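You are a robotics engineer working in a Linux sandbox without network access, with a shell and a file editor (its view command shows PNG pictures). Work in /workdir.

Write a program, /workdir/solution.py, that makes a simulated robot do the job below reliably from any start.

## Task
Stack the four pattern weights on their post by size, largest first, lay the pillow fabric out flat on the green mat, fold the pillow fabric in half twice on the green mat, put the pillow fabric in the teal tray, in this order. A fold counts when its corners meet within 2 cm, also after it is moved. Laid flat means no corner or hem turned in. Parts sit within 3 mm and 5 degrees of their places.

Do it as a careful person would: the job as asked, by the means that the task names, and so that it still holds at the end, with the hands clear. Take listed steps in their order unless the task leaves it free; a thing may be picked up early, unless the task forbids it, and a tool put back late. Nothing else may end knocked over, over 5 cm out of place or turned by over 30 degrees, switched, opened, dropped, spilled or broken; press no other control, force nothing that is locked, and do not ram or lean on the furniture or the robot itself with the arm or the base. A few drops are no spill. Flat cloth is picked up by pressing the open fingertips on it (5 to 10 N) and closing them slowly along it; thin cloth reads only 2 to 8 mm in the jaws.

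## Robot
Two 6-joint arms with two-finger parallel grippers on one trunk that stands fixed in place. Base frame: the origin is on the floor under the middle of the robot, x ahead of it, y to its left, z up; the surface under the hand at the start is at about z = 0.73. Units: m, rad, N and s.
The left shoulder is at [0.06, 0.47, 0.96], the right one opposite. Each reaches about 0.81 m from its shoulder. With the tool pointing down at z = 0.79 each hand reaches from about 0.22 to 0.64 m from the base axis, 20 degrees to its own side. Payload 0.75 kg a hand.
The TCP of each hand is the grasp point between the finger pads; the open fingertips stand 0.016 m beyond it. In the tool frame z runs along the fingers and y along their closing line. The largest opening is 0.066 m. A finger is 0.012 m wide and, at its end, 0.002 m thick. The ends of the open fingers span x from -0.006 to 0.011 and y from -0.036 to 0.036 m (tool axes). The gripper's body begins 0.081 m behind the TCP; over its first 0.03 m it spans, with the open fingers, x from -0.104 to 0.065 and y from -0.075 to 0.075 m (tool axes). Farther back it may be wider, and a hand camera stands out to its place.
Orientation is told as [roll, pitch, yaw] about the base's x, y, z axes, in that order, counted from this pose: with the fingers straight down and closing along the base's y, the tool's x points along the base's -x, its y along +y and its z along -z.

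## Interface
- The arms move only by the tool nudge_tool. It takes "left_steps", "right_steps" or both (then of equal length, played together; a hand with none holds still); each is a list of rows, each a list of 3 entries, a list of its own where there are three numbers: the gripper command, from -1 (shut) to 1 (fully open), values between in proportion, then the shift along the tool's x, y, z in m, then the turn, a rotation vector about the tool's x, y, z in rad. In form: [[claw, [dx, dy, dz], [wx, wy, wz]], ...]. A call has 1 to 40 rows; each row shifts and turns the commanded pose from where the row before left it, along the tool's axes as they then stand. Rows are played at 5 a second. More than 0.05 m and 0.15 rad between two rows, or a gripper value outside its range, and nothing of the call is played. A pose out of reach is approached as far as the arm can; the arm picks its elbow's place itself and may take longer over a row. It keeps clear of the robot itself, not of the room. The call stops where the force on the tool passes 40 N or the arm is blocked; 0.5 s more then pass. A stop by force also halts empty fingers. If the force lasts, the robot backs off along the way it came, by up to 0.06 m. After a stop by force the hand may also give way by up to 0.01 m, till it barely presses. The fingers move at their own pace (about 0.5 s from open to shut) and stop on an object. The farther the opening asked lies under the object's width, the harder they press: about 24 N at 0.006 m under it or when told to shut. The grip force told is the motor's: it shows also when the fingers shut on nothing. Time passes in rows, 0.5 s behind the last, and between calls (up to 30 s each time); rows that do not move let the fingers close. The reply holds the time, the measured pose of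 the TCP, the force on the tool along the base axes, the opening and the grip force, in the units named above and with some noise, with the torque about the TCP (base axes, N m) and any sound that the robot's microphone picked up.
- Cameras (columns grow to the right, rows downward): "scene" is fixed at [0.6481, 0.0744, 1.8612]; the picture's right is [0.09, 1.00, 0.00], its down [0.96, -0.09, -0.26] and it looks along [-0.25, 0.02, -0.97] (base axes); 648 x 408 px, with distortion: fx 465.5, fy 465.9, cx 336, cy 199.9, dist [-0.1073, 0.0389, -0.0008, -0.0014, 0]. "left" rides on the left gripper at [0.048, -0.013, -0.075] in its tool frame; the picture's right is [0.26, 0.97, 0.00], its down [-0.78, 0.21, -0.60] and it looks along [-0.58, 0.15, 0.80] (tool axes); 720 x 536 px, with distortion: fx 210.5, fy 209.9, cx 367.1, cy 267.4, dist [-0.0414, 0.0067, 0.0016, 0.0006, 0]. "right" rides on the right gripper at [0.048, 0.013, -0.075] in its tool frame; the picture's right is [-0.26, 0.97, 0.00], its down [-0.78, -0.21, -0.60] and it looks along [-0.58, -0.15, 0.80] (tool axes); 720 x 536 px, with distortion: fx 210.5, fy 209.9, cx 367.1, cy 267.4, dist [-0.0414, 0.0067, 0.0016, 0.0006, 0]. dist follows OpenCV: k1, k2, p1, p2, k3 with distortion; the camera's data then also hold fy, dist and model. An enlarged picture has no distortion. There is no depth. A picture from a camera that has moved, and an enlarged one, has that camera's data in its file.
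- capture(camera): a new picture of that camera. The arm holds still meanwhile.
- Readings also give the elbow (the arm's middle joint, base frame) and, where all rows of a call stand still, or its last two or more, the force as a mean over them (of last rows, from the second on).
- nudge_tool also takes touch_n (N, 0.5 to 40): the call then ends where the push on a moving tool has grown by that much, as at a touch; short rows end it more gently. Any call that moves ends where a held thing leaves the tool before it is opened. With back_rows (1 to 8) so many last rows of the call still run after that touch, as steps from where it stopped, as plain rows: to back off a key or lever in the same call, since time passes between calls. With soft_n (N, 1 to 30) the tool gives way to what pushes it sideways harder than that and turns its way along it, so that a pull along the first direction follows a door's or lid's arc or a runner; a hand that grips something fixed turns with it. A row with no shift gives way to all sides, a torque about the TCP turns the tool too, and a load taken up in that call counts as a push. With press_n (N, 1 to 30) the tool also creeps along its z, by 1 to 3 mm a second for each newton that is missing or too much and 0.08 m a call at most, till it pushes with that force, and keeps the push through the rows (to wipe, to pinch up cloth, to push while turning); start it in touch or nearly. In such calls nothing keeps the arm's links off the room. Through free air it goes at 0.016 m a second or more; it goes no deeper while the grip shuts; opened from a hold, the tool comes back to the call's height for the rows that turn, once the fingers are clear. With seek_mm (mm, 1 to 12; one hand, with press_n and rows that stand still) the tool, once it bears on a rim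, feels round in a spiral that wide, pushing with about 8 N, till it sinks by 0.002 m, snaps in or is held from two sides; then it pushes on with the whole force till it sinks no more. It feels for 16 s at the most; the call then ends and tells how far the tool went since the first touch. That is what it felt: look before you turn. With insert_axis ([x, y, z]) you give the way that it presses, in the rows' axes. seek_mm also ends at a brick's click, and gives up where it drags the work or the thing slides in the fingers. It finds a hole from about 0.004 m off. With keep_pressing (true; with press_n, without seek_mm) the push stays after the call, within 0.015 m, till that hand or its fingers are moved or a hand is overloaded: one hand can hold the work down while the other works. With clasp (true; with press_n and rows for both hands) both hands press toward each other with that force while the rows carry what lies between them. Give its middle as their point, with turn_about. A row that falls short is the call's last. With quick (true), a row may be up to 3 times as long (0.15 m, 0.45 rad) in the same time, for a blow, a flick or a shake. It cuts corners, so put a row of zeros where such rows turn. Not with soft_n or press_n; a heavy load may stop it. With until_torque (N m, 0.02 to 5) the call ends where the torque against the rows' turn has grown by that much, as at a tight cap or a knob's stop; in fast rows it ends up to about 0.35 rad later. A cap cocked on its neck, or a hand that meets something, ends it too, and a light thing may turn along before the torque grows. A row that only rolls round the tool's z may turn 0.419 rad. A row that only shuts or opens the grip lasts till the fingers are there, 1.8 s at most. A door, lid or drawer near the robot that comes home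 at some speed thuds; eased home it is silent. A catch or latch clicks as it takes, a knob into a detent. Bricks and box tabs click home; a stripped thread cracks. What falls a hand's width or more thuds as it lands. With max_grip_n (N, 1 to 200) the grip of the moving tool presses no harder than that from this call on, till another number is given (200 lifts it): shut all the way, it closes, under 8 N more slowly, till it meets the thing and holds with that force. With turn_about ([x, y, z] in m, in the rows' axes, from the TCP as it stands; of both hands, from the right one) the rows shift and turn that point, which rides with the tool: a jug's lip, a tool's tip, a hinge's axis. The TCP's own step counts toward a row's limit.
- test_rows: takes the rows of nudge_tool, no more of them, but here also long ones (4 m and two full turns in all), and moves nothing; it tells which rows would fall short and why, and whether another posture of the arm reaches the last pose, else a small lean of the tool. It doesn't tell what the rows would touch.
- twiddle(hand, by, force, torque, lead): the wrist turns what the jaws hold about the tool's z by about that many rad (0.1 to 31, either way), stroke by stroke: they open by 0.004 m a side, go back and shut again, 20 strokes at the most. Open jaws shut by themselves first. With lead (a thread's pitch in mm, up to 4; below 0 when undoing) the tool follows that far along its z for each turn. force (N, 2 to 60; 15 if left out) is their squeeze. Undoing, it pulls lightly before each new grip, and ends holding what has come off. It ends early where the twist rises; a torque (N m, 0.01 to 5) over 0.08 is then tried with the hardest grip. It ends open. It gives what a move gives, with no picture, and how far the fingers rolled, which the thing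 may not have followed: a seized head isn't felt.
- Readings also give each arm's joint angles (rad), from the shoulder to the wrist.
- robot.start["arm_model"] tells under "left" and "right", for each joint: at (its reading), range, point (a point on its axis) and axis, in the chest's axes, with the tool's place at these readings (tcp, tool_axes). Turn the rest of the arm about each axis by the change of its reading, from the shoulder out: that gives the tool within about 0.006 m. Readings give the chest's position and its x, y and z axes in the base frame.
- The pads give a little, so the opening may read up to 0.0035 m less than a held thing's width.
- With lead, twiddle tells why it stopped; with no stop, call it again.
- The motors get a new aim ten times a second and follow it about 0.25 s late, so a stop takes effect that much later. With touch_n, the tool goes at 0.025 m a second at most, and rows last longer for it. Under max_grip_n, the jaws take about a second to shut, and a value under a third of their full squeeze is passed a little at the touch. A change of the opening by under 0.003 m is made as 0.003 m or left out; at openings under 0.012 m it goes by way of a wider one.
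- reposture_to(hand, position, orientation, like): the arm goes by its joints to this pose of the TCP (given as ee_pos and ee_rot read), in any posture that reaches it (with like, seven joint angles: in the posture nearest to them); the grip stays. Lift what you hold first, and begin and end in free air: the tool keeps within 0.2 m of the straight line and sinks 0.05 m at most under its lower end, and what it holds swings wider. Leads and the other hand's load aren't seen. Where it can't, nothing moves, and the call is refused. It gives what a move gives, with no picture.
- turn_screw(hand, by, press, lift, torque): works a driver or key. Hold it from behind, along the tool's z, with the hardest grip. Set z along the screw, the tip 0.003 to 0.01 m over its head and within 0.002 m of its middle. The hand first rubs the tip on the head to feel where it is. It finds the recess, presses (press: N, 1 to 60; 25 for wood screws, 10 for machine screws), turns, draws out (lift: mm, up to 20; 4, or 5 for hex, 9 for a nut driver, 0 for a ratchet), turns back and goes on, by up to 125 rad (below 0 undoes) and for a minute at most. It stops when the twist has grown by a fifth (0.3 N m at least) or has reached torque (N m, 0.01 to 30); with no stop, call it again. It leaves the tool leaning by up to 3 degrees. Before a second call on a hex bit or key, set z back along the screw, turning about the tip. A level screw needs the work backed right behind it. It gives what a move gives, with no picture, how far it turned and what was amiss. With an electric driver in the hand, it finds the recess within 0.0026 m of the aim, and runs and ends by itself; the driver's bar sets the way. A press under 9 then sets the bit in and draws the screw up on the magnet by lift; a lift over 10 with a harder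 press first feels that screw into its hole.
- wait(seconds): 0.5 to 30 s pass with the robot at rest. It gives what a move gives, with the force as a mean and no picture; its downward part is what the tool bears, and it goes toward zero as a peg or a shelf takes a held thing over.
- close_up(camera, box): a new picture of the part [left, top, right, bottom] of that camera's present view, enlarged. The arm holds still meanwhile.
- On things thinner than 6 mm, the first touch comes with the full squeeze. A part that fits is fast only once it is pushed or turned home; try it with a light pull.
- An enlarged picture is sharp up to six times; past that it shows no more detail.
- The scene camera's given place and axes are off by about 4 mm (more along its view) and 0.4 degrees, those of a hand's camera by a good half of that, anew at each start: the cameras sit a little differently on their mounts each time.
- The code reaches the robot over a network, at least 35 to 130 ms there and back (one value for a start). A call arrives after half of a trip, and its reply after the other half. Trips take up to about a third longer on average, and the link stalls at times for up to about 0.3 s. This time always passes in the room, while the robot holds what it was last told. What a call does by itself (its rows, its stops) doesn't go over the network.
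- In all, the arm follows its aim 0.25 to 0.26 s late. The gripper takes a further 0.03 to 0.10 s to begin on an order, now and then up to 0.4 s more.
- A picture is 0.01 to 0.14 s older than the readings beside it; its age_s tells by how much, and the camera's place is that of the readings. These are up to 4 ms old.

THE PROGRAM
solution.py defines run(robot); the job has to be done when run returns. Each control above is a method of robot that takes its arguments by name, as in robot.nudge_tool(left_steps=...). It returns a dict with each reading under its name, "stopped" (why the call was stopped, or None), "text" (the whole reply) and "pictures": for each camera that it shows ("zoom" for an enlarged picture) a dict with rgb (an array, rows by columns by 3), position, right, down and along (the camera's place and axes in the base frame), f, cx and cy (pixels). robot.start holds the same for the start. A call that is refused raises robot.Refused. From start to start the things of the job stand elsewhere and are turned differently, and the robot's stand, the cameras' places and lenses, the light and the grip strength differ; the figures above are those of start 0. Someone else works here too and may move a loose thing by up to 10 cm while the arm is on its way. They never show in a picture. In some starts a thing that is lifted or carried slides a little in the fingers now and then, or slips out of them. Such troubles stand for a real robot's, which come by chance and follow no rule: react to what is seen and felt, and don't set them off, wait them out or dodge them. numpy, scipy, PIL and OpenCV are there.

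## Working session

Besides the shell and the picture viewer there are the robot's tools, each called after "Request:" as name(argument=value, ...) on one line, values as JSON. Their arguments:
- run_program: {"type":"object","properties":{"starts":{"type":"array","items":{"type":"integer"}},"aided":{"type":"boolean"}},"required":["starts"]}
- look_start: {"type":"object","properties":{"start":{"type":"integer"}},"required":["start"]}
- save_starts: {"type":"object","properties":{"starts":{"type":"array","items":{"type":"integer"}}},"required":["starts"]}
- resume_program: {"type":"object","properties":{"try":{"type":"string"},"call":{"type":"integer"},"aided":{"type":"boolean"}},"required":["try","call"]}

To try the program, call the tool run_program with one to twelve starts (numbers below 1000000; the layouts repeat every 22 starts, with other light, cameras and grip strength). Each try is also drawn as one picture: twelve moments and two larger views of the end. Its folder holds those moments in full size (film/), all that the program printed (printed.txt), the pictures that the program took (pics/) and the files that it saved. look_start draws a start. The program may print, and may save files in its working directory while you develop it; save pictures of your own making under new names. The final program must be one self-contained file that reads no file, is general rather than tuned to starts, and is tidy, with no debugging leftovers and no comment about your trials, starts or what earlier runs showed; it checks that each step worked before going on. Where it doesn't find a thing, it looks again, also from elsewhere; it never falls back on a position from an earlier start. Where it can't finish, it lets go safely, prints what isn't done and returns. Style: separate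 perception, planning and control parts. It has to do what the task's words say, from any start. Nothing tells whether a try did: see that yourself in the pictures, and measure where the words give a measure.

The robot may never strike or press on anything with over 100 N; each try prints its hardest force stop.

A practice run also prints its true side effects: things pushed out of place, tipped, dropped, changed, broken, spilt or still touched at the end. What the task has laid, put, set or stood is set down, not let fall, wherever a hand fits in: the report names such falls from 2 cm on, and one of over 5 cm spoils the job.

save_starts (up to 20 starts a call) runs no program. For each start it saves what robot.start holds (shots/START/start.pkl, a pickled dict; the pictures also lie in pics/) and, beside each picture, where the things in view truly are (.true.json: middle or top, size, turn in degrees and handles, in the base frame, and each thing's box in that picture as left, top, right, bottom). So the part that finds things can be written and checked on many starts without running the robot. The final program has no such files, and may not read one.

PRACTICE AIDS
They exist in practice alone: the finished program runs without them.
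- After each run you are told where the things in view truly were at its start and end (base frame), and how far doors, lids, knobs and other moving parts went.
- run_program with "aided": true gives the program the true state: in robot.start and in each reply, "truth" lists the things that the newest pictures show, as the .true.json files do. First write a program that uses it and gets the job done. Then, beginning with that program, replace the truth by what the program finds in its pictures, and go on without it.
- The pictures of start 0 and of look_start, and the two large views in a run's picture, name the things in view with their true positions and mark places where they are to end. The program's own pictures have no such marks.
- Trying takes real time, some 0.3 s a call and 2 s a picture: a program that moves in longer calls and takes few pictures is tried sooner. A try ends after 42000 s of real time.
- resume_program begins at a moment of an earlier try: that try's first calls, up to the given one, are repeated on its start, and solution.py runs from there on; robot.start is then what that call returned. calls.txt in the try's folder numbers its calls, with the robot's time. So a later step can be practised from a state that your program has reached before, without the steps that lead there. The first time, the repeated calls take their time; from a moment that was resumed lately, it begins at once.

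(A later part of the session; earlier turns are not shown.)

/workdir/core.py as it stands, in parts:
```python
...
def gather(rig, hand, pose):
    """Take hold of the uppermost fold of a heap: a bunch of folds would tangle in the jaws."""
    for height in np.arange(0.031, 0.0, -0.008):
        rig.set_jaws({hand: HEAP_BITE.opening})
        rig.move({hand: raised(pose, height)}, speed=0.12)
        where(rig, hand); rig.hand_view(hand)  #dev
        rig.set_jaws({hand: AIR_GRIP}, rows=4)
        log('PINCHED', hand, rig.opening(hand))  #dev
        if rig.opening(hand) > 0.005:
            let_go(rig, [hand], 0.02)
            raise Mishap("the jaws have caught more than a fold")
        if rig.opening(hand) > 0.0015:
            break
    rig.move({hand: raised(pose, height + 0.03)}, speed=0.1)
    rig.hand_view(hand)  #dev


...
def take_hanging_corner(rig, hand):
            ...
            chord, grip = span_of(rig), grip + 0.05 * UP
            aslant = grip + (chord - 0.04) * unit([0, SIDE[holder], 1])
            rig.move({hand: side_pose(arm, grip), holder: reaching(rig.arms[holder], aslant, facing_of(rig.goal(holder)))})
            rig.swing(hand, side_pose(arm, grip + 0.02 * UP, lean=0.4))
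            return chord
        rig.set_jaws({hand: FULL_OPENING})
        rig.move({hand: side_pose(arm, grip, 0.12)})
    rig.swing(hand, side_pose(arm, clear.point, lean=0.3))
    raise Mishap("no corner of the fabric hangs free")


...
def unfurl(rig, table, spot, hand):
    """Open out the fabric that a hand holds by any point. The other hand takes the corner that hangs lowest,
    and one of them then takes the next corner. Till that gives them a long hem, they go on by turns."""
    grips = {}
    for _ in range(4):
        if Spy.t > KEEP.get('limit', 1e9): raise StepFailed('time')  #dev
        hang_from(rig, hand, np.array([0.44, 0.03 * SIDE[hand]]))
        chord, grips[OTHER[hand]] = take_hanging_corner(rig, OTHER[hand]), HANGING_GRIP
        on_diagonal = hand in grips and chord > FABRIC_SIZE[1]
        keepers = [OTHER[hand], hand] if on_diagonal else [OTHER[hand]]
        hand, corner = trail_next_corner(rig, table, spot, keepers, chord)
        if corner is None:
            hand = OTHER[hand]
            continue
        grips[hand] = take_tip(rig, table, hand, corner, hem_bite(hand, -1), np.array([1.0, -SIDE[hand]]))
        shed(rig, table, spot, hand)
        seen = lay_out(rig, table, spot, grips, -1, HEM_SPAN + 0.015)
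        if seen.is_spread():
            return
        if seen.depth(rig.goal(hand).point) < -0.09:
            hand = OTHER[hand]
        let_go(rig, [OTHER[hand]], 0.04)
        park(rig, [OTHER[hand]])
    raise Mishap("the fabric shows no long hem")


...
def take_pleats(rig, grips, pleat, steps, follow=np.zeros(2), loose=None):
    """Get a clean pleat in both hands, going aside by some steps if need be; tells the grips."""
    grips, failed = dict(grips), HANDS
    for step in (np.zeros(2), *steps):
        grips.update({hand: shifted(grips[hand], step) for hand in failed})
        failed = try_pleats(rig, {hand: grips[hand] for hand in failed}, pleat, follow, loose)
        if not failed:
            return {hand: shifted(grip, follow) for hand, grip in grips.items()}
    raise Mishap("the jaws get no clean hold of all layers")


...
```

Request:
run_program(starts=[73,76,81,82,83,84,85,86,87,88,89,90], aided=true)

```text
start 73: the program ran to its end; ended at 190 s after 160 calls; force stops 0; side effects: none; picture: runs/153_start73/film.png
truly, at the start (base frame, m): weight post middle [0.573, -0.366, 0.772], turned 131.0 degrees; large pattern weight middle [0.403, -0.447, 0.744], turned -94.0 degrees; medium pattern weight middle [0.324, -0.37, 0.744], turned 111.0 degrees; small pattern weight middle [0.326, -0.443, 0.744], turned 1.0 degrees; tiny pattern weight middle [0.408, -0.37, 0.744], turned -94.0 degrees; pillow fabric middle [0.649, 0.318, 0.753], its own corners [[0.746, 0.395, 0.745], [0.574, 0.422, 0.739], [0.54, 0.251, 0.739], [0.74, 0.222, 0.747]], 27% lying open; green mat top [0.475, -0.025, 0.73], turned 90.0 degrees; fabric tray top [0.393, 0.366, 0.734], turned -94.0 degrees; pattern weight tray middle [0.358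, -0.414, 0.736], turned -94.0 degrees; teal tray middle [0.393, 0.366, 0.75], turned -94.0 degrees
truly, at the end (base frame, m): weight post middle [0.573, -0.366, 0.772], turned 131.0 degrees; large pattern weight middle [0.573, -0.366, 0.751], turned -93.0 degrees; medium pattern weight middle [0.573, -0.367, 0.765], turned 71.0 degrees; small pattern weight middle [0.572, -0.366, 0.779], turned -1.0 degrees; tiny pattern weight middle [0.574, -0.366, 0.793], turned -133.0 degrees; pillow fabric middle [0.649, 0.318, 0.753], its own corners [[0.746, 0.395, 0.745], [0.574, 0.422, 0.739], [0.54, 0.251, 0.739], [0.74, 0.222, 0.747]], 27% lying open; green mat top [0.475, -0.025, 0.73], turned 90.0 degrees; fabric tray top [0.393, 0.366, 0.734], turned -94.0 degrees; pattern weight tray middle [0.358, -0.414, 0.736], turned -94.0 degrees; teal tray middle [0.393, 0.366, 0.75], turned -94.0 degrees

start 76: the program ran to its end; ended at 135 s after 128 calls; force stops 0; side effects: none; picture: runs/153_start76/film.png
truly, at the start (base frame, m): weight post middle [0.583, -0.274, 0.772], turned 79.0 degrees; large pattern weight middle [0.467, -0.388, 0.744], turned -84.0 degrees; medium pattern weight middle [0.367, -0.329, 0.744], turned -84.0 degrees; small pattern weight middle [0.375, -0.407, 0.744], turned -84.0 degrees; tiny pattern weight middle [0.477, -0.314, 0.744], turned 145.0 degrees; pillow fabric middle [0.664, 0.413, 0.753], its own corners [[0.736, 0.513, 0.745], [0.564, 0.493, 0.739], [0.577, 0.319, 0.739], [0.778, 0.345, 0.747]], 27% lying open; green mat top [0.525, 0.025, 0.73], turned 90.0 degrees; fabric tray top [0.407, 0.382, 0.734], turned -88.0 degrees; pattern weight tray middle [0.417, -0.363, 0.736], turned -84.0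 degrees; teal tray middle [0.407, 0.382, 0.75], turned -88.0 degrees
truly, at the end (base frame, m): weight post middle [0.58, -0.275, 0.772], turned 79.0 degrees; large pattern weight middle [0.58, -0.276, 0.751], turned -84.0 degrees; medium pattern weight middle [0.579, -0.275, 0.765], turned -118.0 degrees; small pattern weight middle [0.58, -0.275, 0.779], turned -113.0 degrees; tiny pattern weight middle [0.579, -0.275, 0.793], turned 147.0 degrees; pillow fabric middle [0.664, 0.413, 0.753], its own corners [[0.736, 0.513, 0.745], [0.564, 0.493, 0.739], [0.577, 0.319, 0.739], [0.778, 0.345, 0.747]], 27% lying open; green mat top [0.525, 0.025, 0.73], turned 90.0 degrees; fabric tray top [0.407, 0.382, 0.734], turned -88.0 degrees; pattern weight tray middle [0.417, -0.363, 0.736], turned -84.0 degrees; teal tray middle [0.407, 0.382, 0.75], turned -88.0 degrees

start 81: the program ran to its end; ended at 132 s after 128 calls; force stops 0; side effects: none; picture: runs/153_start81/film.png
truly, at the start (base frame, m): weight post middle [0.581, -0.327, 0.772], turned 149.0 degrees; large pattern weight middle [0.412, -0.375, 0.744], turned -90.0 degrees; medium pattern weight middle [0.319, -0.307, 0.744], turned -90.0 degrees; small pattern weight middle [0.319, -0.385, 0.744], turned -90.0 degrees; tiny pattern weight middle [0.433, -0.287, 0.744], turned -94.0 degrees; pillow fabric middle [0.671, 0.464, 0.753], its own corners [[0.733, 0.571, 0.745], [0.563, 0.534, 0.739], [0.593, 0.362, 0.739], [0.79, 0.407, 0.747]], 27% lying open; green mat top [0.475, 0.025, 0.73], turned 90.0 degrees; fabric tray top [0.386, 0.445, 0.734], turned -93.0 degrees; pattern weight tray middle [0.365, -0.345, 0.736], turned -90.0 degrees; teal tray middle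 [0.386, 0.445, 0.75], turned -93.0 degrees
truly, at the end (base frame, m): weight post middle [0.58, -0.327, 0.772], turned 149.0 degrees; large pattern weight middle [0.579, -0.328, 0.751], turned -91.0 degrees; medium pattern weight middle [0.581, -0.327, 0.765], turned -113.0 degrees; small pattern weight middle [0.58, -0.327, 0.779], turned -119.0 degrees; tiny pattern weight middle [0.581, -0.327, 0.793], turned -133.0 degrees; pillow fabric middle [0.671, 0.464, 0.753], its own corners [[0.733, 0.571, 0.745], [0.563, 0.534, 0.739], [0.593, 0.362, 0.739], [0.79, 0.407, 0.747]], 27% lying open; green mat top [0.475, 0.025, 0.73], turned 90.0 degrees; fabric tray top [0.386, 0.445, 0.734], turned -93.0 degrees; pattern weight tray middle [0.363, -0.342, 0.736], turned -90.0 degrees; teal tray middle [0.386, 0.445, 0.75], turned -93.0 degrees

start 82: the program ran to its end; ended at 151 s after 140 calls; force stops 0; side effects: none; picture: runs/153_start82/film.png
truly, at the start (base frame, m): weight post middle [0.544, -0.306, 0.772], turned 114.0 degrees; large pattern weight middle [0.413, -0.442, 0.744], turned -95.0 degrees; medium pattern weight middle [0.327, -0.365, 0.744], turned -95.0 degrees; small pattern weight middle [0.32, -0.443, 0.744], turned -95.0 degrees; tiny pattern weight middle [0.398, -0.353, 0.744], turned 51.0 degrees; pillow fabric middle [0.684, 0.364, 0.753], its own corners [[0.747, 0.47, 0.745], [0.577, 0.434, 0.739], [0.606, 0.262, 0.739], [0.804, 0.306, 0.747]], 27% lying open; green mat top [0.475, -0.025, 0.73], turned 90.0 degrees; fabric tray top [0.37, 0.356, 0.734], turned -90.0 degrees; pattern weight tray middle [0.369, -0.407, 0.736], turned -95.0 degrees; teal tray middle [0.37, 0.356, 0.75], turned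 -90.0 degrees
truly, at the end (base frame, m): weight post middle [0.54, -0.307, 0.772], turned 114.0 degrees; large pattern weight middle [0.539, -0.308, 0.751], turned -95.0 degrees; medium pattern weight middle [0.539, -0.308, 0.765], turned -107.0 degrees; small pattern weight middle [0.54, -0.308, 0.779], turned -119.0 degrees; tiny pattern weight middle [0.539, -0.308, 0.793], turned 51.0 degrees; pillow fabric middle [0.684, 0.364, 0.753], its own corners [[0.747, 0.47, 0.745], [0.577, 0.434, 0.739], [0.606, 0.262, 0.739], [0.804, 0.306, 0.747]], 27% lying open; green mat top [0.475, -0.025, 0.73], turned 90.0 degrees; fabric tray top [0.37, 0.356, 0.734], turned -90.0 degrees; pattern weight tray middle [0.369, -0.407, 0.736], turned -95.0 degrees; teal tray middle [0.37, 0.356, 0.75], turned -90.0 degrees

start 83: the program ran to its end; ended at 129 s after 128 calls; force stops 0; side effects: none; picture: runs/153_start83/film.png
truly, at the start (base frame, m): weight post middle [0.508, -0.39, 0.772], turned -176.0 degrees; large pattern weight middle [0.38, -0.424, 0.744], turned -101.0 degrees; medium pattern weight middle [0.302, -0.36, 0.744], turned -94.0 degrees; small pattern weight middle [0.297, -0.438, 0.744], turned -94.0 degrees; tiny pattern weight middle [0.396, -0.358, 0.744], turned -94.0 degrees; pillow fabric middle [0.654, 0.332, 0.753], its own corners [[0.769, 0.375, 0.745], [0.615, 0.454, 0.739], [0.529, 0.303, 0.739], [0.71, 0.212, 0.747]], 27% lying open; green mat top [0.475, -0.025, 0.73], turned 90.0 degrees; fabric tray top [0.365, 0.375, 0.734], turned -93.0 degrees; pattern weight tray middle [0.346, -0.401, 0.736], turned -94.0 degrees; teal tray middle [0.365, 0.375, 0.75], turned -93.0 degrees
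truly, at the end (base frame, m): weight post middle [0.507, -0.39, 0.772], turned -176.0 degrees; large pattern weight middle [0.507, -0.391, 0.751], turned -101.0 degrees; medium pattern weight middle [0.507, -0.391, 0.765], turned -123.0 degrees; small pattern weight middle [0.507, -0.391, 0.779], turned -123.0 degrees; tiny pattern weight middle [0.507, -0.39, 0.793], turned -134.0 degrees; pillow fabric middle [0.654, 0.332, 0.753], its own corners [[0.769, 0.375, 0.745], [0.615, 0.454, 0.739], [0.529, 0.303, 0.739], [0.71, 0.212, 0.747]], 27% lying open; green mat top [0.475, -0.025, 0.73], turned 90.0 degrees; fabric tray top [0.365, 0.375, 0.734], turned -93.0 degrees; pattern weight tray middle [0.345, -0.401, 0.736], turned -94.0 degrees; teal tray middle [0.365, 0.375, 0.75], turned -93.0 degrees

start 84: the program ran to its end; ended at 130 s after 128 calls; force stops 0; side effects: none; picture: runs/153_start84/film.png
truly, at the start (base frame, m): weight post middle [0.583, -0.378, 0.772], turned -35.0 degrees; large pattern weight middle [0.452, -0.415, 0.744], turned -93.0 degrees; medium pattern weight middle [0.366, -0.35, 0.744], turned 42.0 degrees; small pattern weight middle [0.359, -0.421, 0.744], turned -93.0 degrees; tiny pattern weight middle [0.456, -0.338, 0.744], turned -93.0 degrees; pillow fabric middle [0.634, 0.409, 0.753], its own corners [[0.729, 0.487, 0.745], [0.557, 0.511, 0.739], [0.525, 0.34, 0.739], [0.726, 0.314, 0.747]], 27% lying open; green mat top [0.475, -0.025, 0.73], turned 90.0 degrees; fabric tray top [0.378, 0.379, 0.734], turned -94.0 degrees; pattern weight tray middle [0.407, -0.383, 0.736], turned -93.0 degrees; teal tray middle [0.378, 0.379, 0.75], turned -94.0 degrees
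truly, at the end (base frame, m): weight post middle [0.582, -0.378, 0.772], turned -35.0 degrees; large pattern weight middle [0.582, -0.379, 0.751], turned -93.0 degrees; medium pattern weight middle [0.582, -0.378, 0.765], turned 35.0 degrees; small pattern weight middle [0.582, -0.378, 0.779], turned -87.0 degrees; tiny pattern weight middle [0.582, -0.378, 0.793], turned -139.0 degrees; pillow fabric middle [0.634, 0.409, 0.753], its own corners [[0.729, 0.487, 0.745], [0.557, 0.511, 0.739], [0.525, 0.34, 0.739], [0.726, 0.314, 0.747]], 27% lying open; green mat top [0.475, -0.025, 0.73], turned 90.0 degrees; fabric tray top [0.378, 0.379, 0.734], turned -94.0 degrees; pattern weight tray middle [0.407, -0.383, 0.736], turned -93.0 degrees; teal tray middle [0.378, 0.379, 0.75], turned -94.0 degrees

start 85: the program ran to its end; ended at 134 s after 128 calls; force stops 0; side effects: none; picture: runs/153_start85/film.png
truly, at the start (base frame, m): weight post middle [0.54, -0.35, 0.772], turned 62.0 degrees; large pattern weight middle [0.392, -0.431, 0.744], turned -99.0 degrees; medium pattern weight middle [0.311, -0.349, 0.744], turned -99.0 degrees; small pattern weight middle [0.299, -0.426, 0.744], turned -99.0 degrees; tiny pattern weight middle [0.418, -0.368, 0.744], turned -69.0 degrees; pillow fabric middle [0.664, 0.326, 0.753], its own corners [[0.75, 0.415, 0.745], [0.577, 0.42, 0.739], [0.564, 0.246, 0.739], [0.766, 0.242, 0.747]], 27% lying open; green mat top [0.475, -0.025, 0.73], turned 90.0 degrees; fabric tray top [0.358, 0.355, 0.734], turned -89.0 degrees; pattern weight tray middle [0.351, -0.394, 0.736], turned -99.0 degrees; teal tray middle [0.358, 0.355, 0.75], turned -89.0 degrees
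truly, at the end (base frame, m): weight post middle [0.539, -0.35, 0.772], turned 62.0 degrees; large pattern weight middle [0.538, -0.351, 0.751], turned -98.0 degrees; medium pattern weight middle [0.539, -0.35, 0.765], turned -122.0 degrees; small pattern weight middle [0.538, -0.351, 0.779], turned -117.0 degrees; tiny pattern weight middle [0.539, -0.35, 0.793], turned -64.0 degrees; pillow fabric middle [0.664, 0.326, 0.753], its own corners [[0.75, 0.415, 0.745], [0.577, 0.42, 0.739], [0.564, 0.246, 0.739], [0.766, 0.242, 0.747]], 27% lying open; green mat top [0.475, -0.025, 0.73], turned 90.0 degrees; fabric tray top [0.358, 0.355, 0.734], turned -89.0 degrees; pattern weight tray middle [0.351, -0.394, 0.736], turned -99.0 degrees; teal tray middle [0.358, 0.355, 0.75], turned -89.0 degrees

start 86: the program ran to its end; ended at 137 s after 128 calls; force stops 0; side effects: none; picture: runs/153_start86/film.png
truly, at the start (base frame, m): weight post middle [0.549, -0.414, 0.772], turned -23.0 degrees; large pattern weight middle [0.388, -0.441, 0.744], turned -93.0 degrees; medium pattern weight middle [0.299, -0.368, 0.744], turned -93.0 degrees; small pattern weight middle [0.295, -0.446, 0.744], turned -93.0 degrees; tiny pattern weight middle [0.365, -0.366, 0.744], turned 6.0 degrees; pillow fabric middle [0.628, 0.343, 0.753], its own corners [[0.723, 0.421, 0.745], [0.551, 0.446, 0.739], [0.519, 0.274, 0.739], [0.72, 0.248, 0.747]], 28% lying open; green mat top [0.475, -0.025, 0.73], turned 90.0 degrees; fabric tray top [0.377, 0.359, 0.734], turned -86.0 degrees; teal tray middle [0.377, 0.359, 0.75], turned -86.0 degrees; pattern weight tray middle [0.343, -0.409, 0.736], turned -93.0 degrees
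truly, at the end (base frame, m): weight post middle [0.549, -0.414, 0.772], turned -23.0 degrees; large pattern weight middle [0.549, -0.414, 0.751], turned -94.0 degrees; medium pattern weight middle [0.548, -0.414, 0.765], turned -138.0 degrees; small pattern weight middle [0.549, -0.413, 0.779], turned -94.0 degrees; tiny pattern weight middle [0.549, -0.413, 0.793], turned -40.0 degrees; pillow fabric middle [0.628, 0.343, 0.753], its own corners [[0.723, 0.421, 0.745], [0.551, 0.446, 0.739], [0.519, 0.274, 0.739], [0.72, 0.248, 0.747]], 28% lying open; green mat top [0.475, -0.025, 0.73], turned 90.0 degrees; fabric tray top [0.377, 0.359, 0.734], turned -86.0 degrees; pattern weight tray middle [0.343, -0.409, 0.736], turned -93.0 degrees; teal tray middle [0.377, 0.359, 0.75], turned -86.0 degrees

start 87: the program ran to its end; ended at 135 s after 128 calls; force stops 0; side effects: none; picture: runs/153_start87/film.png
truly, at the start (base frame, m): weight post middle [0.556, -0.243, 0.772], turned 134.0 degrees; large pattern weight middle [0.404, -0.331, 0.744], turned -93.0 degrees; medium pattern weight middle [0.315, -0.258, 0.744], turned -93.0 degrees; small pattern weight middle [0.317, -0.325, 0.744], turned 107.0 degrees; tiny pattern weight middle [0.377, -0.255, 0.744], turned -66.0 degrees; pillow fabric middle [0.693, 0.452, 0.753], its own corners [[0.734, 0.569, 0.745], [0.575, 0.5, 0.739], [0.636, 0.337, 0.739], [0.822, 0.419, 0.747]], 27% lying open; green mat top [0.475, 0.075, 0.73], turned 90.0 degrees; fabric tray top [0.389, 0.5, 0.734], turned -90.0 degrees; pattern weight tray middle [0.359, -0.299, 0.736], turned -93.0 degrees
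truly, at the end (base frame, m): weight post middle [0.556, -0.243, 0.772], turned 134.0 degrees; large pattern weight middle [0.557, -0.243, 0.751], turned -89.0 degrees; medium pattern weight middle [0.557, -0.242, 0.765], turned -110.0 degrees; small pattern weight middle [0.556, -0.243, 0.779], turned 102.0 degrees; tiny pattern weight middle [0.556, -0.242, 0.793], turned -89.0 degrees; pillow fabric middle [0.693, 0.452, 0.753], its own corners [[0.734, 0.569, 0.745], [0.575, 0.5, 0.739], [0.636, 0.337, 0.739], [0.822, 0.419, 0.747]], 27% lying open; green mat top [0.475, 0.075, 0.73], turned 90.0 degrees; fabric tray top [0.389, 0.5, 0.734], turned -90.0 degrees; pattern weight tray middle [0.359, -0.299, 0.736], turned -93.0 degrees

start 88: the program ran to its end; ended at 137 s after 128 calls; force stops 0; side effects: none; picture: runs/153_start88/film.png
truly, at the start (base frame, m): weight post middle [0.554, -0.252, 0.772], turned 93.0 degrees; large pattern weight middle [0.424, -0.294, 0.744], turned -69.0 degrees; medium pattern weight middle [0.313, -0.263, 0.744], turned -69.0 degrees; small pattern weight middle [0.332, -0.328, 0.744], turned -79.0 degrees; tiny pattern weight middle [0.396, -0.222, 0.744], turned -69.0 degrees; pillow fabric middle [0.685, 0.479, 0.753], its own corners [[0.739, 0.59, 0.745], [0.573, 0.54, 0.739], [0.615, 0.371, 0.739], [0.809, 0.431, 0.747]], 27% lying open; green mat top [0.475, 0.075, 0.73], turned 90.0 degrees; fabric tray top [0.39, 0.48, 0.734], turned -93.0 degrees; pattern weight tray middle [0.369, -0.283, 0.736], turned -69.0 degrees
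truly, at the end (base frame, m): weight post middle [0.554, -0.252, 0.772], turned 93.0 degrees; large pattern weight middle [0.553, -0.252, 0.751], turned -73.0 degrees; medium pattern weight middle [0.554, -0.252, 0.765], turned -23.0 degrees; small pattern weight middle [0.554, -0.252, 0.779], turned -81.0 degrees; tiny pattern weight middle [0.554, -0.252, 0.793], turned -120.0 degrees; pillow fabric middle [0.685, 0.479, 0.753], its own corners [[0.739, 0.59, 0.745], [0.573, 0.54, 0.739], [0.615, 0.371, 0.739], [0.809, 0.431, 0.747]], 27% lying open; green mat top [0.475, 0.075, 0.73], turned 90.0 degrees; fabric tray top [0.39, 0.48, 0.734], turned -93.0 degrees; pattern weight tray middle [0.369, -0.283, 0.736], turned -69.0 degrees; teal tray middle [0.39, 0.48, 0.75], turned -93.0 degrees

start 89: the program ran to its end; ended at 137 s after 128 calls; force stops 0; side effects: none; picture: runs/153_start89/film.png
truly, at the start (base frame, m): weight post middle [0.565, -0.33, 0.772], turned -36.0 degrees; large pattern weight middle [0.407, -0.416, 0.744], turned -94.0 degrees; medium pattern weight middle [0.318, -0.342, 0.744], turned -94.0 degrees; small pattern weight middle [0.332, -0.428, 0.744], turned -92.0 degrees; tiny pattern weight middle [0.412, -0.339, 0.744], turned -94.0 degrees; pillow fabric middle [0.647, 0.384, 0.753], its own corners [[0.761, 0.43, 0.745], [0.605, 0.505, 0.739], [0.523, 0.352, 0.739], [0.706, 0.266, 0.747]], 28% lying open; green mat top [0.475, -0.025, 0.73], turned 90.0 degrees; fabric tray top [0.37, 0.328, 0.734], turned -85.0 degrees; pattern weight tray middle [0.362, -0.383, 0.736], turned -94.0 degrees; teal tray middle [0.37, 0.328, 0.75], turned -85.0 degrees
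truly, at the end (base frame, m): weight post middle [0.565, -0.33, 0.772], turned -36.0 degrees; large pattern weight middle [0.565, -0.331, 0.751], turned -93.0 degrees; medium pattern weight middle [0.565, -0.331, 0.765], turned -117.0 degrees; small pattern weight middle [0.564, -0.33, 0.779], turned -132.0 degrees; tiny pattern weight middle [0.565, -0.33, 0.793], turned -128.0 degrees; pillow fabric middle [0.647, 0.384, 0.753], its own corners [[0.761, 0.43, 0.745], [0.605, 0.505, 0.739], [0.523, 0.352, 0.739], [0.706, 0.266, 0.747]], 28% lying open; green mat top [0.475, -0.025, 0.73], turned 90.0 degrees; fabric tray top [0.37, 0.328, 0.734], turned -85.0 degrees; pattern weight tray middle [0.362, -0.383, 0.736], turned -94.0 degrees; teal tray middle [0.37, 0.328, 0.75], turned -85.0 degrees

start 90: the program ran to its end; ended at 130 s after 128 calls; force stops 0; side effects: none; picture: runs/153_start90/film.png
truly, at the start (base frame, m): weight post middle [0.533, -0.404, 0.772], turned 109.0 degrees; large pattern weight middle [0.398, -0.451, 0.744], turned -98.0 degrees; medium pattern weight middle [0.315, -0.371, 0.744], turned -98.0 degrees; small pattern weight middle [0.305, -0.449, 0.744], turned -98.0 degrees; tiny pattern weight middle [0.409, -0.375, 0.744], turned -98.0 degrees; pillow fabric middle [0.696, 0.342, 0.753], its own corners [[0.748, 0.454, 0.745], [0.583, 0.402, 0.739], [0.628, 0.234, 0.739], [0.82, 0.296, 0.747]], 27% lying open; green mat top [0.475, -0.025, 0.73], turned 90.0 degrees; fabric tray top [0.383, 0.321, 0.734], turned -81.0 degrees; teal tray middle [0.383, 0.321, 0.75], turned -81.0 degrees; pattern weight tray middle [0.356, -0.415, 0.736], turned -98.0 degrees
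truly, at the end (base frame, m): weight post middle [0.531, -0.404, 0.772], turned 110.0 degrees; large pattern weight middle [0.531, -0.404, 0.751], turned -98.0 degrees; medium pattern weight middle [0.531, -0.404, 0.765], turned -121.0 degrees; small pattern weight middle [0.531, -0.404, 0.779], turned -127.0 degrees; tiny pattern weight middle [0.531, -0.404, 0.793], turned -132.0 degrees; pillow fabric middle [0.696, 0.342, 0.753], its own corners [[0.748, 0.454, 0.745], [0.583, 0.402, 0.739], [0.628, 0.234, 0.739], [0.82, 0.296, 0.747]], 27% lying open; green mat top [0.475, -0.025, 0.73], turned 90.0 degrees; fabric tray top [0.383, 0.321, 0.734], turned -81.0 degrees; pattern weight tray middle [0.356, -0.415, 0.736], turned -98.0 degrees; teal tray middle [0.383, 0.321, 0.75], turned -81.0 degrees
```

```bash
cd /workdir; grep -c peck runs/153_*/log.txt; grep -h "NOTE W" runs/153_*/log.txt | cut -c1-150; grep -E "NOTE|PINCHED|STOP" runs/152_start70/log.txt | awk -F'[][ ]' '$2>330' | cut -c1-170; cat tmp/t3.py | head -30
```

```text
runs/153_start73/log.txt:0
runs/153_start76/log.txt:0
runs/153_start81/log.txt:0
runs/153_start82/log.txt:0
runs/153_start83/log.txt:0
runs/153_start84/log.txt:0
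runs/153_start85/log.txt:0
runs/153_start86/log.txt:0
runs/153_start87/log.txt:0
runs/153_start88/log.txt:0
runs/153_start89/log.txt:0
runs/153_start90/log.txt:0
[160 190s 220r] NOTE W 190 ['[0,0,21]', '[0,-1,35]', '[-1,0,49]', '[1,0,63]']
[128 135s 182r] NOTE W 135 ['[0,-1,21]', '[-1,0,35]', '[0,0,49]', '[-1,0,63]']
[128 131s 177r] NOTE W 131 ['[-1,-1,21]', '[1,0,35]', '[0,0,49]', '[1,0,63]']
[140 151s 202r] NOTE W 151 ['[-1,-1,21]', '[-1,-1,35]', '[0,-1,49]', '[-1,-1,63]']
[128 129s 176r] NOTE W 129 ['[0,-1,21]', '[0,-1,35]', '[0,-1,49]', '[0,0,63]']
[128 129s 168r] NOTE W 129 ['[0,-1,21]', '[0,0,35]', '[0,0,49]', '[0,0,63]']
[128 134s 185r] NOTE W 134 ['[-1,-1,21]', '[0,0,35]', '[-1,-1,49]', '[0,0,63]']
[128 137s 181r] NOTE W 137 ['[0,0,21]', '[-1,0,35]', '[0,1,49]', '[0,1,63]']
[128 135s 173r] NOTE W 135 ['[1,0,21]', '[1,1,35]', '[0,0,49]', '[0,1,63]']
[128 137s 181r] NOTE W 137 ['[-1,0,21]', '[0,0,35]', '[0,0,49]', '[0,0,63]']
[128 137s 178r] NOTE W 137 ['[0,-1,21]', '[0,-1,35]', '[-1,0,49]', '[0,0,63]']
[128 130s 178r] NOTE W 130 ['[0,0,21]', '[0,0,35]', '[0,0,49]', '[0,0,63]']
[338 449s 1182r] NOTE FOLD[-3,-436,-1][-14,-420,0]
[338 449s 1182r] NOTE size [13,15] 1.042
[338 449s 1182r] NOTE ends [[0.96, 9.0, 12.0], [0.97, 19.0, 11.0]]
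[344 465s 1213r] NOTE left 0-3[28,12,5]1-2[11,-1,5]
[348 468s 1219r] NOTE FOLD[435,4,0][418,-9,0]
[348 468s 1219r] NOTE size [11,12] 1.024
[349 475s 1223r] NOTE near [-11,1,-5]
[354 482s 1254r] PINCHED left 0.0039
[355 482s 1255r] PINCHED right 0.0035
[359 486s 1281r] NOTE end [517,18]
[361 492s 1305r] NOTE [-21,0,39] [-30,12,19]
[363 494s 1315r] NOTE [-61,4,26] [-50,12,7]
[365 496s 1321r] NOTE [-60,6,25] [-49,13,8]
[375 512s 1343r] NOTE FOLD[97,[54,5,5],[-42,-3,25],[-30,5,8],[18,-7,1]]
[375 512s 1343r] NOTE size [13,4] 1.012
[375 512s 1343r] NOTE beyond [[-2,8],[-2,8],[0,7]] [[-2,8],[93,7],[82,0],[34,17]]
[386 529s 1391r] NOTE FOLD[96,[7,-52,6],[-6,42,24],[4,30,8],[-6,-20,1]]
[386 529s 1391r] NOTE size [12,6] 1.017
[390 537s 1396r] NOTE ruck [0.32, 7.0, 30.0, 0.1]
[390 537s 1396r] NOTE MISHAP the packet's corners do not lie open on each other
[394 540s 1401r] NOTE FAILED time
import sys; sys.path.insert(0,'/workdir')
from ld import *
# t3.py NNN cols width start:first-last ...  (zoom top views only)
ims=[];lab=[]; w=int(sys.argv[3]); reach=float(os.environ.get('R',0.3))
for a in sys.argv[4:]:
    s,rg=a.split(':'); a,b=map(int,rg.split('-')); r=f'{sys.argv[1]}_start{s}'; mat=Rectangle(*state(r)['keep']['mat'])
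    for v in views(r):
        if v.kind=='scene_view' and v.focal[0]>560 and a<=v.n<=b:
            t=TopView(v,mat.middle,reach,2*reach/w); im=t.rgb.copy(); f=v.truth.get('pillow fabric')
            if f:
                off=mat.middle-v.truth['green mat']['top'][:2]
                for k,c in enumerate(f['own_corners']):
                    c=np.array(c)+np.r_[off,0]; p=hit_level(v.pose.point,(c-v.pose.point)[None])[0]
                    q=tuple(int(x) for x in ((p-t.origin)/t.step)[::-1]); cv2.circle(im,q,3,(0,0,255),-1); cv2.putText(im,f'{k}:{1000*(c[2]-.73):.0f}',(q[0]+4,q[1]),0,0.45,(0,255,255),1,cv2.LINE_AA)
            ims.append(im[int(w*.1):int(w*.9)]); lab.append(f'{s}:{v.n}')
sheet(ims,int(sys.argv[2]),labels=lab)
```

```bash
cd /workdir && R=0.36 python3 tmp/t3.py 152 4 480 70:338-395
```

```text
(no output)
```

View /workdir/tmp/a.png

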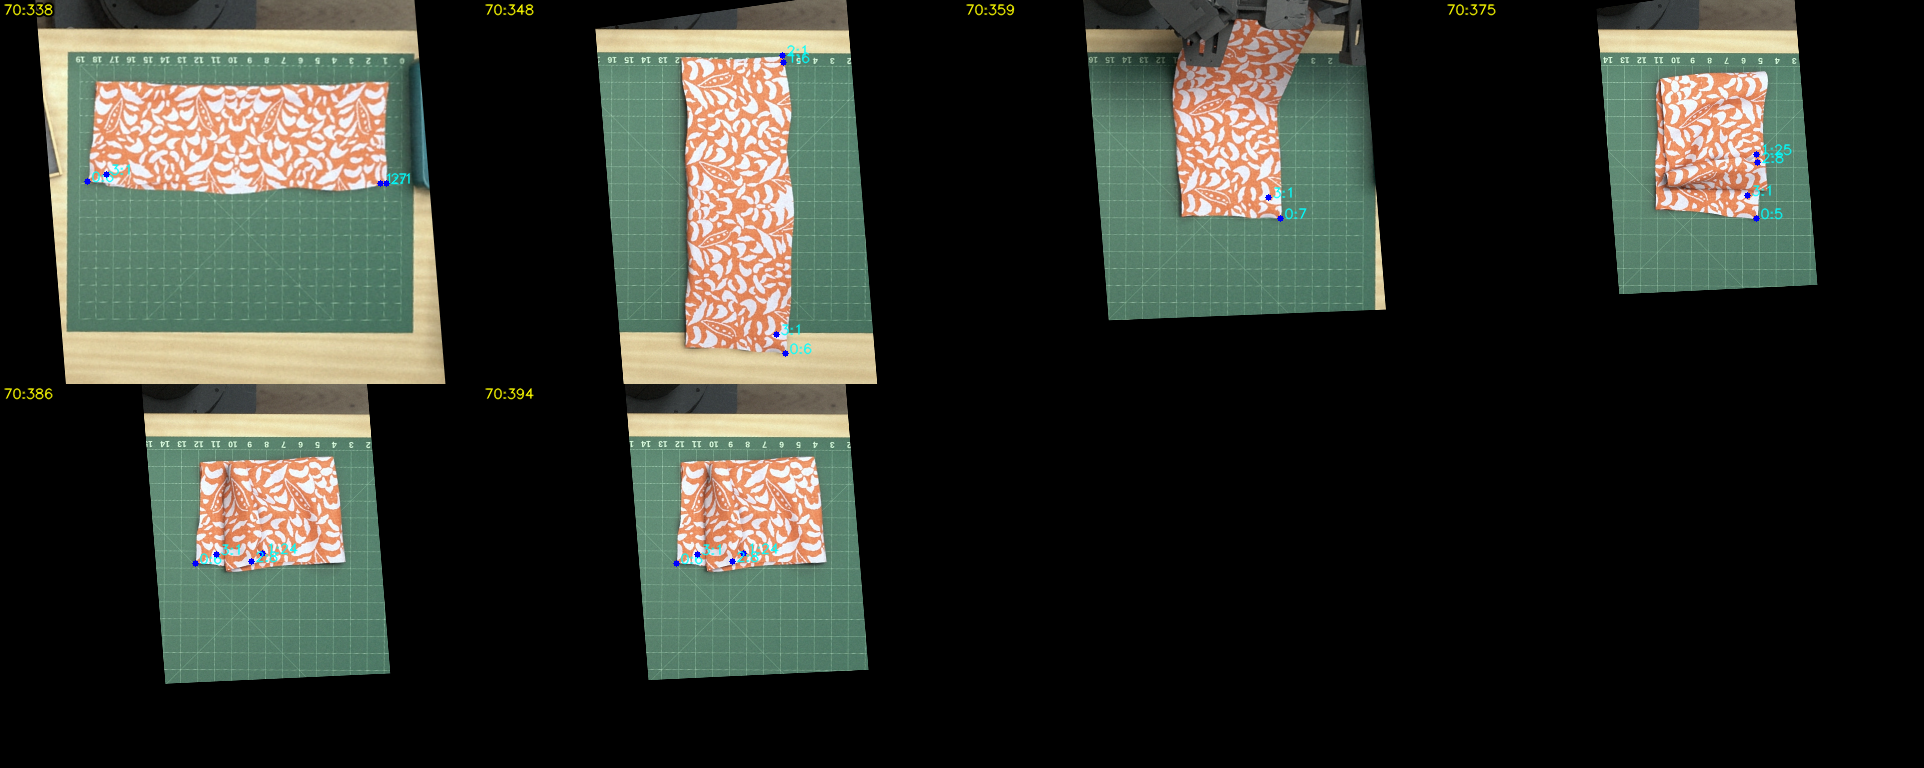

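```bash
cd /workdir && for r in 146 147 148 149 150 151 152; do for d in runs/${r}_start*; do [ -f $d/log.txt ] || continue; echo -n "${d#runs/}: "; grep -E "NOTE (FLAT|MISHAP|FAILED|DONE)" $d/log.txt | sed -E 's/^\[[0-9]+ ([0-9]+)s [0-9]+r\] NOTE /\1 /; s/FLAT.*/F/; s/MISHAP the //; s/MISHAP //; s/fabric.s corners do not meet/nomeet/; s/packet.s corners do not lie open on each other/notopen/; s/jaws get no clean hold of all layers/nohold/; s/strip.s end has fallen beyond the other one/beyond/; s/fabric shows no long hem/nohem/; s/no corner of the fabric hangs free/nocorner/; s/fabric.s corners have parted in the tray/parted/; s/jaws have caught more than a fold/bunch/; s/FAILED//; s/DONE.*/DONE/' | tr '\n' ';' | cut -c1-230; echo; done; done
```

```text
146_start22: 
147_start22: 
148_start22: 
149_start35: 262 F;416 DONE;

149_start36: 502 nohem;626 a tip of the fabric is out of reach;629 a tip of the fabric is out of reach;633 a tip of the fabric is out of reach;637 a tip of the fabric is out of reach;640 a tip of the fabric is out of reach;644 a tip of the fab

149_start37: 345 F;550 DONE;

149_start38: 336 F;518 DONE;

149_start39: 461 nohem;522 nocorner;630 nocorner;1002 nohem;1127  time;

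149_start40: 700 fabric does not lie flat;1107  time;

149_start41: 477 nohem;754 nohem;1037 nocorner;1139  time;

149_start42: 263 F;438 DONE;

149_start43: 388 F;594 nomeet;657 nocorner;760 nocorner;798 nocorner;1072 nohem;1162  time;

149_start44: 472 F;659 DONE;

150_start45: 220 F;407 parted;    put_fabric_away(rig,table,[]); log('NOTE DONE;

150_start46: 165 F;271 beyond;420 nocorner;462 nocorner;579 nocorner;    put_fabric_away(rig,table,[]); log('NOTE DONE;

150_start47: 200 F;416 DONE;

150_start48: 254 F;280 nomeet;    put_fabric_away(rig,table,[]); log('NOTE DONE;

150_start49: 248 F;454 DONE;

150_start50: 203 F;383 nomeet;    put_fabric_away(rig,table,[]); log('NOTE DONE;

150_start51: 145 F;363 parted;    put_fabric_away(rig,table,[]); log('NOTE DONE;

150_start52: 276 F;397 notopen;    put_fabric_away(rig,table,[]); log('NOTE DONE;

150_start53:     put_fabric_away(rig,table,[]); log('NOTE DONE;

150_start54: 235 F;459 parted;    put_fabric_away(rig,table,[]); log('NOTE DONE;

150_start55: 174 F;351 nomeet;    put_fabric_away(rig,table,[]); log('NOTE DONE;

150_start56: 226 F;420 DONE;

151_start57: 166 F;275 nohold;575 F;601 nomeet;982 nohem;1255 nohem;1468 nohem;1483  time;

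151_start58: 250 F;423 a hand was stopped on its way;705 F;802 beyond;840 nocorner;890 nocorner;1168 F;1304 notopen;1340 nocorner;1389 nocorner;1438 nocorner;1456  time;

151_start59: 207 F;382 a hand was stopped on its way;802 F;907 beyond;945 nocorner;992 nocorner;1042 nocorner;1088 nocorner;1153 nocorner;1239 nocorner;1294 nocorner;1389 nocorner;1484 nocorner;1500  time;

151_start60: 162 F;318 notopen;554 an arm cannot take its posture;748 F;859 nohold;946 an arm cannot take its posture;1036 an arm cannot take its posture;1320 an arm cannot take its posture;1393 an arm cannot take its posture;1434 nocorner;145

151_start61: 202 F;300 beyond;337 nocorner;639 F;764 nohold;941 nocorner;1307 nohem;1471  time;

151_start62: 184 F;316 notopen;769 F;980 a hand was stopped on its way;1198 a corner has slipped out;1371 a corner has slipped out;1410 nocorner;1534  time;

151_start63: 156 F;274 notopen;564 F;621 a hand was stopped on its way;625  an arm is held up;

151_start64: 338 F;498 notopen;752 F;850 beyond;890 nocorner;937 nocorner;984 nocorner;1032 nocorner;1080 nocorner;1131 nocorner;1181 nocorner;1283 nocorner;1383 nocorner;1482 nocorner;1499  time;

151_start65: 1072 fabric does not lie flat;1090 F;1185 beyond;1220 nocorner;1470 F;1565 beyond;1569  time;

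151_start66: 193 a corner has slipped out;580 nohem;1060 F;1160 beyond;1196 nocorner;1248 nocorner;1351 nocorner;1456 nocorner;1473  time;

151_start67: 281 F;465 a hand was stopped on its way;847 nohem;1553  time;

151_start68: 153 F;323 a hand was stopped on its way;1173 fabric does not lie flat;1483  time;

152_start69: 490 F;792 parted;795  time;

152_start70: 419 F;537 notopen;540  time;

152_start71: 356 F;458 nohold;582  time;

152_start72: 606  time;

152_start73: 641  time;

152_start74: 558  time;

152_start75: 270 F;479 DONE;

152_start76: 273  a pattern weight does not go on the post;

152_start77: 282 F;406 beyond;602  time;

152_start78: 326 F;644 parted;647  time;

152_start79: 277 F;470 DONE;

152_start80: 542 F;762 nomeet;765  time;
```

```bash
cd /workdir && cat tmp/f2.py; for r in 149 150 151 152; do python3 tmp/f2.py $r; done
```

```text
import sys,re; sys.path.insert(0,'/workdir')
from ld import *
ss=lambda v:'['+','.join(f'{x:3.0f}' for x in v)+']'
for r in sum((runs(p+'_*') for p in sys.argv[1:]),[]):
    L=open(f'runs/{r}/log.txt').read().splitlines()
    if not any('NOTE end' in l for l in L): continue
    V=views(r); off=state(r)['keep']['off']; num=lambda l:int(l[1:].split()[0])
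    C=lambda v:1000*(np.array(v.truth['pillow fabric']['own_corners'])+off)
    for l in L:
        if 'NOTE near' not in l: continue
        n=num(l); e=next((num(x) for x in L if 'NOTE end' in x and n<num(x)<n+60),None)
        if e is None: continue
        C0=C([v for v in V if v.n<=n][-1]); k=np.argsort(C0[:,0]); mv=sorted(k[:2],key=lambda i:C0[i,0]); c0,c3=mv; c1,c2=sorted(k[2:],key=lambda i:abs(i-c0)==2)
        pv=[v for v in V if n<v.n<e and v.hand]; sh=[v for v in V if e<v.n<e+8 and v.hand][:3]
        if len(sh)<3: continue
        h=sh[0].hand; a=unit(np.r_[(C0[c2]-C0[c3])[:2],0]); R=np.array([a,-SIDE[h]*np.r_[leftward(a[:2]),0],UP])
        g=[v for v in pv if v.hand==h][-1]; T=lambda v,hh=h:1000*v.tips[hh].point; F=C(sh[2]); S=C(sh[0])
        print(r[:3],r.split('start')[1],n,h[0],len(pv),'o',round(1e4*g.opening[h]),round(1e4*pv[-1].opening[OTHER[h]]),'pre3',ss(R@(C0[c3]-T(g)))[:8],'0',ss(R@(C0[c0]-T(g)))[:8],'held3',ss(R@(C(g)[c3]-T(g))),'0',ss(R@(C(g)[c0]-T(g))),'hand',ss(R@(T(sh[0])-S[c2])),'3',ss(R@(S[c3]-T(sh[0]))),'end3',ss(R@(F[c3]-F[c2])),'0',ss(R@(F[c0]-F[c2])),'1',ss(R@(F[c1]-F[c2]))[:8])
149 35 255 r 2 o 28 32 pre3 [-34,-22 0 [-45,-15 held3 [ -2,-15, 26] 0 [  0,-17, -2] hand [-57, 16, 22] 3 [  5,-14, 24] end3 [  0,  3,  2] 0 [-71, -1, 18] 1 [-12,  4
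149 37 298 r 3 o 25 40 pre3 [-35,-16 0 [-41,-14 held3 [  2, -9, 32] 0 [ -0,-16, -0] hand [-54, 17, 19] 3 [ 10,-10, 29] end3 [  5, -1,  2] 0 [-15,  0, 19] 1 [ -6,  5
149 38 295 r 3 o 27 27 pre3 [-41,-16 0 [-48,-14 held3 [ -2, -6, 29] 0 [  1,-11,  2] hand [-53, 17, 17] 3 [  8, -6, 29] end3 [ -1,  0,  1] 0 [-12,  0,  9] 1 [ -7,  4
149 42 242 r 2 o 23 53 pre3 [-35,-13 0 [-45,-11 held3 [ -3,  2, 29] 0 [  0, -1, -4] hand [-57, 23, 21] 3 [  7,  3, 28] end3 [ 15, 14,  0] 0 [  7, 14,  8] 1 [-11,  5
149 43 351 r 2 o 35 38 pre3 [-35,-11 0 [-45, -8 held3 [ -1, -6, -3] 0 [ -1, -8, -3] hand [-54, 17, 17] 3 [ -3, -7, -4] end3 [-23,  7, 19] 0 [  7,  9, 20] 1 [ -9,  0
149 44 377 r 2 o 23 44 pre3 [-37,-16 0 [-45,-15 held3 [ -3,  2, 29] 0 [  1,-11, -1] hand [-61, 11, 18] 3 [  6,  2, 28] end3 [ -5,  7, 11] 0 [-27, -2, 24] 1 [-12,  8
150 46 151 r 3 o 24 33 pre3 [-37,-15 0 [-44,-12 held3 [  1, -3, 29] 0 [ -0,-11, -2] hand [-65,  7, 19] 3 [  7, -3, 28] end3 [  1,  1,  1] 0 [-46,-13, 19] 1 [-11,  6
150 47 178 r 2 o 27 37 pre3 [-37,-15 0 [-47,-11 held3 [ -3,  1, 30] 0 [ -1,-10, -1] hand [-62, 12, 13] 3 [  6,  1, 29] end3 [ -7,  8,  0] 0 [-30,  5, 12] 1 [ -5,  5
150 49 204 r 3 o 26 38 pre3 [-28,-16 0 [-43,-17 held3 [ -3,  2, 28] 0 [  1,-12, -3] hand [-61, 11, 19] 3 [  8,  1, 29] end3 [ -7,  3, 12] 0 [-26,-11, 13] 1 [ -8,  5
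150 50 174 r 2 o 23 43 pre3 [-31,-17 0 [-41,-11 held3 [ -0, -9, 27] 0 [ -1,-13, -2] hand [-61, 17, 15] 3 [  8, -9, 24] end3 [-20,  5,  4] 0 [-42,  2, 16] 1 [ -7,  7
150 51 137 r 2 o 25 38 pre3 [-41,-10 0 [-50, -7 held3 [ -3, -4, 30] 0 [ -1, -8, -2] hand [-59, 19, 20] 3 [ 11, -5, 28] end3 [-11, 10,  1] 0 [-31, 13, 19] 1 [ -9,  6
150 52 226 r 2 o 27 48 pre3 [-34,-20 0 [-42,-18 held3 [  0, -5,  9] 0 [  1,-14, -2] hand [-69, 22, 20] 3 [  2, -3,  9] end3 [ -2, 16, 13] 0 [-30,  8, 20] 1 [-11,  3
150 55 155 r 2 o 24 24 pre3 [-39,-13 0 [-45,-14 held3 [  0,  4,  8] 0 [  1, -8, -2] hand [-57, 19, 20] 3 [  2,  4,  8] end3 [-19, 40, 14] 0 [-16, 30, 24] 1 [ -8,  6
150 56 198 r 2 o 25 23 pre3 [-37,-21 0 [-48,-14 held3 [  1, -8, 32] 0 [ -1, -8,  8] hand [-55, 21, 18] 3 [ 10,-10, 29] end3 [ -5, -3,  0] 0 [-18,  3, 22] 1 [ -7,  8
151 58 205 r 2 o 23 32 pre3 [-41,-23 0 [-50,-15 held3 [ -0, -9, 31] 0 [ -0,-12,  0] hand [-57, 15, 19] 3 [ 11, -8, 29] end3 [  4,  1,  1] 0 [-21,  5, 22] 1 [ -7,  9
151 58 498 l 2 o 23 29 pre3 [-36,-13 0 [-51,  1 held3 [  1,  4, -0] 0 [-50, 23,  2] hand [-58, 13, 15] 3 [  0,  4, -1] end3 [-60, 19, 18] 0 [-144,108,  7] 1 [-16,  1
151 58 789 l 2 o 26 35 pre3 [-23,-13 0 [-45,-14 held3 [  0,-14, 28] 0 [ -2, -5, 19] hand [-58, 18, 18] 3 [ 10,-13, 25] end3 [ -6,  4,  1] 0 [-17,  2,  8] 1 [-10,  6
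151 59 180 r 2 o 29 50 pre3 [-39,-17 0 [-46,-14 held3 [ -0, -6, 32] 0 [ -0,-15, -1] hand [-62, 15, 19] 3 [ 10, -7, 29] end3 [ -9,  4,  4] 0 [-38,  2, 21] 1 [ -4,  4
151 59 594 l 3 o 27 32 pre3 [-36,-23 0 [-48,-15 held3 [  1,-17, 30] 0 [ -1,-14, -1] hand [-55, 16, 18] 3 [  9,-21, 25] end3 [-14, -8,  1] 0 [-24, -3, 12] 1 [-12,  1
151 61 162 l 2 o 38 40 pre3 [-39,-20 0 [-47,-21 held3 [ -2, -1, 17] 0 [ -1,-16,  1] hand [-58, 14, 20] 3 [  4, -2, 16] end3 [ -9,  5,  8] 0 [-32, -4, 21] 1 [-11, -3
151 62 161 r 3 o 23 46 pre3 [-39,-14 0 [-46,-11 held3 [ -1,  6, 14] 0 [-47, 17,-10] hand [-57, 17, 19] 3 [  4,  5, 14] end3 [-86, 18, 11] 0 [-150, 63,  4] 1 [-10,  8
151 62 540 r 2 o 23 46 pre3 [-35,-17 0 [-44,-18 held3 [ -2, -7, 26] 0 [  1, -7, -3] hand [-62,  9, 15] 3 [  7, -6, 25] end3 [-14,  4, -2] 0 [-21,  3, 12] 1 [-23, -5
151 64 269 r 2 o 23 48 pre3 [-31,-15 0 [-45,-13 held3 [ -5,-13, 26] 0 [ -4,-12, 20] hand [-63, 19, 15] 3 [  5,-13, 26] end3 [ -6, 14,  7] 0 [-10, 10, 11] 1 [-13, -2
151 64 553 l 2 o 25 42 pre3 [-26,-18 0 [-45,-16 held3 [  1,-19, 28] 0 [ -3,-18, 26] hand [-64, 14, 15] 3 [ 10,-20, 24] end3 [-25, -4, -1] 0 [-28, -6,  5] 1 [-12,  7
151 65 833 l 2 o 27 35 pre3 [-30,-16 0 [-43,-19 held3 [  1,-13, 26] 0 [  0,-12, -2] hand [-62, 15, 18] 3 [  9,-13, 20] end3 [-24,  6,  3] 0 [-64,  2, 27] 1 [-11, -0
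151 65 1080 l 2 o 26 38 pre3 [-31,-17 0 [-44,-17 held3 [  2,-11, 26] 0 [  1,-12, -1] hand [-61,  9, 18] 3 [  9, -9, 24] end3 [ -8,  4,  1] 0 [-36, -1, 26] 1 [-28, 11
151 66 737 l 2 o 23 40 pre3 [-32,-25 0 [-41,-23 held3 [  0,  7, 25] 0 [ -1, -1, 13] hand [-62, 11, 15] 3 [ 10,  3, 23] end3 [-16,  2,  8] 0 [-30, -3,  9] 1 [ -6, -3
151 67 228 r 3 o 24 33 pre3 [-38,-15 0 [-46,-12 held3 [ -4, -4, 31] 0 [ -2,-11, -1] hand [-58, 16, 20] 3 [  7, -5, 29] end3 [-10,  2,  6] 0 [-32, -0, 20] 1 [ -8,  6
151 68 134 r 2 o 26 35 pre3 [-40,-13 0 [-47,-11 held3 [ -3, -2, 29] 0 [ -1,-11, -1] hand [-58, 19, 18] 3 [ 11, -2, 27] end3 [  2,  5,  1] 0 [-23,  0, 14] 1 [ -8,  7
152 69 388 r 2 o 25 40 pre3 [-36,-13 0 [-47,-12 held3 [ -8, 14, 18] 0 [ -1, -5, 18] hand [-58, 20, 19] 3 [ -1, 14, 20] end3 [ -4, 11, 10] 0 [-20,  5, 18] 1 [ -8,  6
152 70 349 l 2 o 39 35 pre3 [-39,-17 0 [-50,-18 held3 [ -3, -5, 18] 0 [ -3,-18, -2] hand [-57, 19, 16] 3 [  3, -5, 18] end3 [-94,  5, 20] 0 [-83, -2,  3] 1 [-34, 12
152 75 242 r 2 o 24 48 pre3 [-39,-14 0 [-48,-11 held3 [ -1, -1, 32] 0 [ -1,-13, -1] hand [-59, 18, 21] 3 [  9, -1, 29] end3 [  6,  9,  3] 0 [-16,  6, 17] 1 [ -9,  5
152 77 253 r 4 o 29 23 pre3 [-35, -9 0 [-51, -8 held3 [  1,-11, 26] 0 [ -1,-12, -2] hand [-53, 21, 19] 3 [  8,-12, 24] end3 [-18,  3,  2] 0 [-16,  9, 19] 1 [-18,-10
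152 78 286 r 2 o 27 24 pre3 [-35,-19 0 [-47,-15 held3 [ -0, -5,  8] 0 [-12, -3,-10] hand [-56, 20, 19] 3 [  1, -6,  7] end3 [-17,  4, 10] 0 [ -7,  4, 12] 1 [-11,  4
152 79 242 r 2 o 23 40 pre3 [-35,-13 0 [-47,-11 held3 [ -2, -8, 29] 0 [ -1,-11, -1] hand [-58, 21, 20] 3 [  9, -9, 27] end3 [  1, -0,  2] 0 [-27,  6, 24] 1 [-11,  4
152 80 418 l 3 o 24 24 pre3 [-33,-28 0 [-50,-18 held3 [ -1, -5, 39] 0 [  1,-14,  0] hand [-58, 16, 19] 3 [ 13, -8, 37] end3 [ -7,-10,  0] 0 [-32, -4, 27] 1 [-19, -8
```

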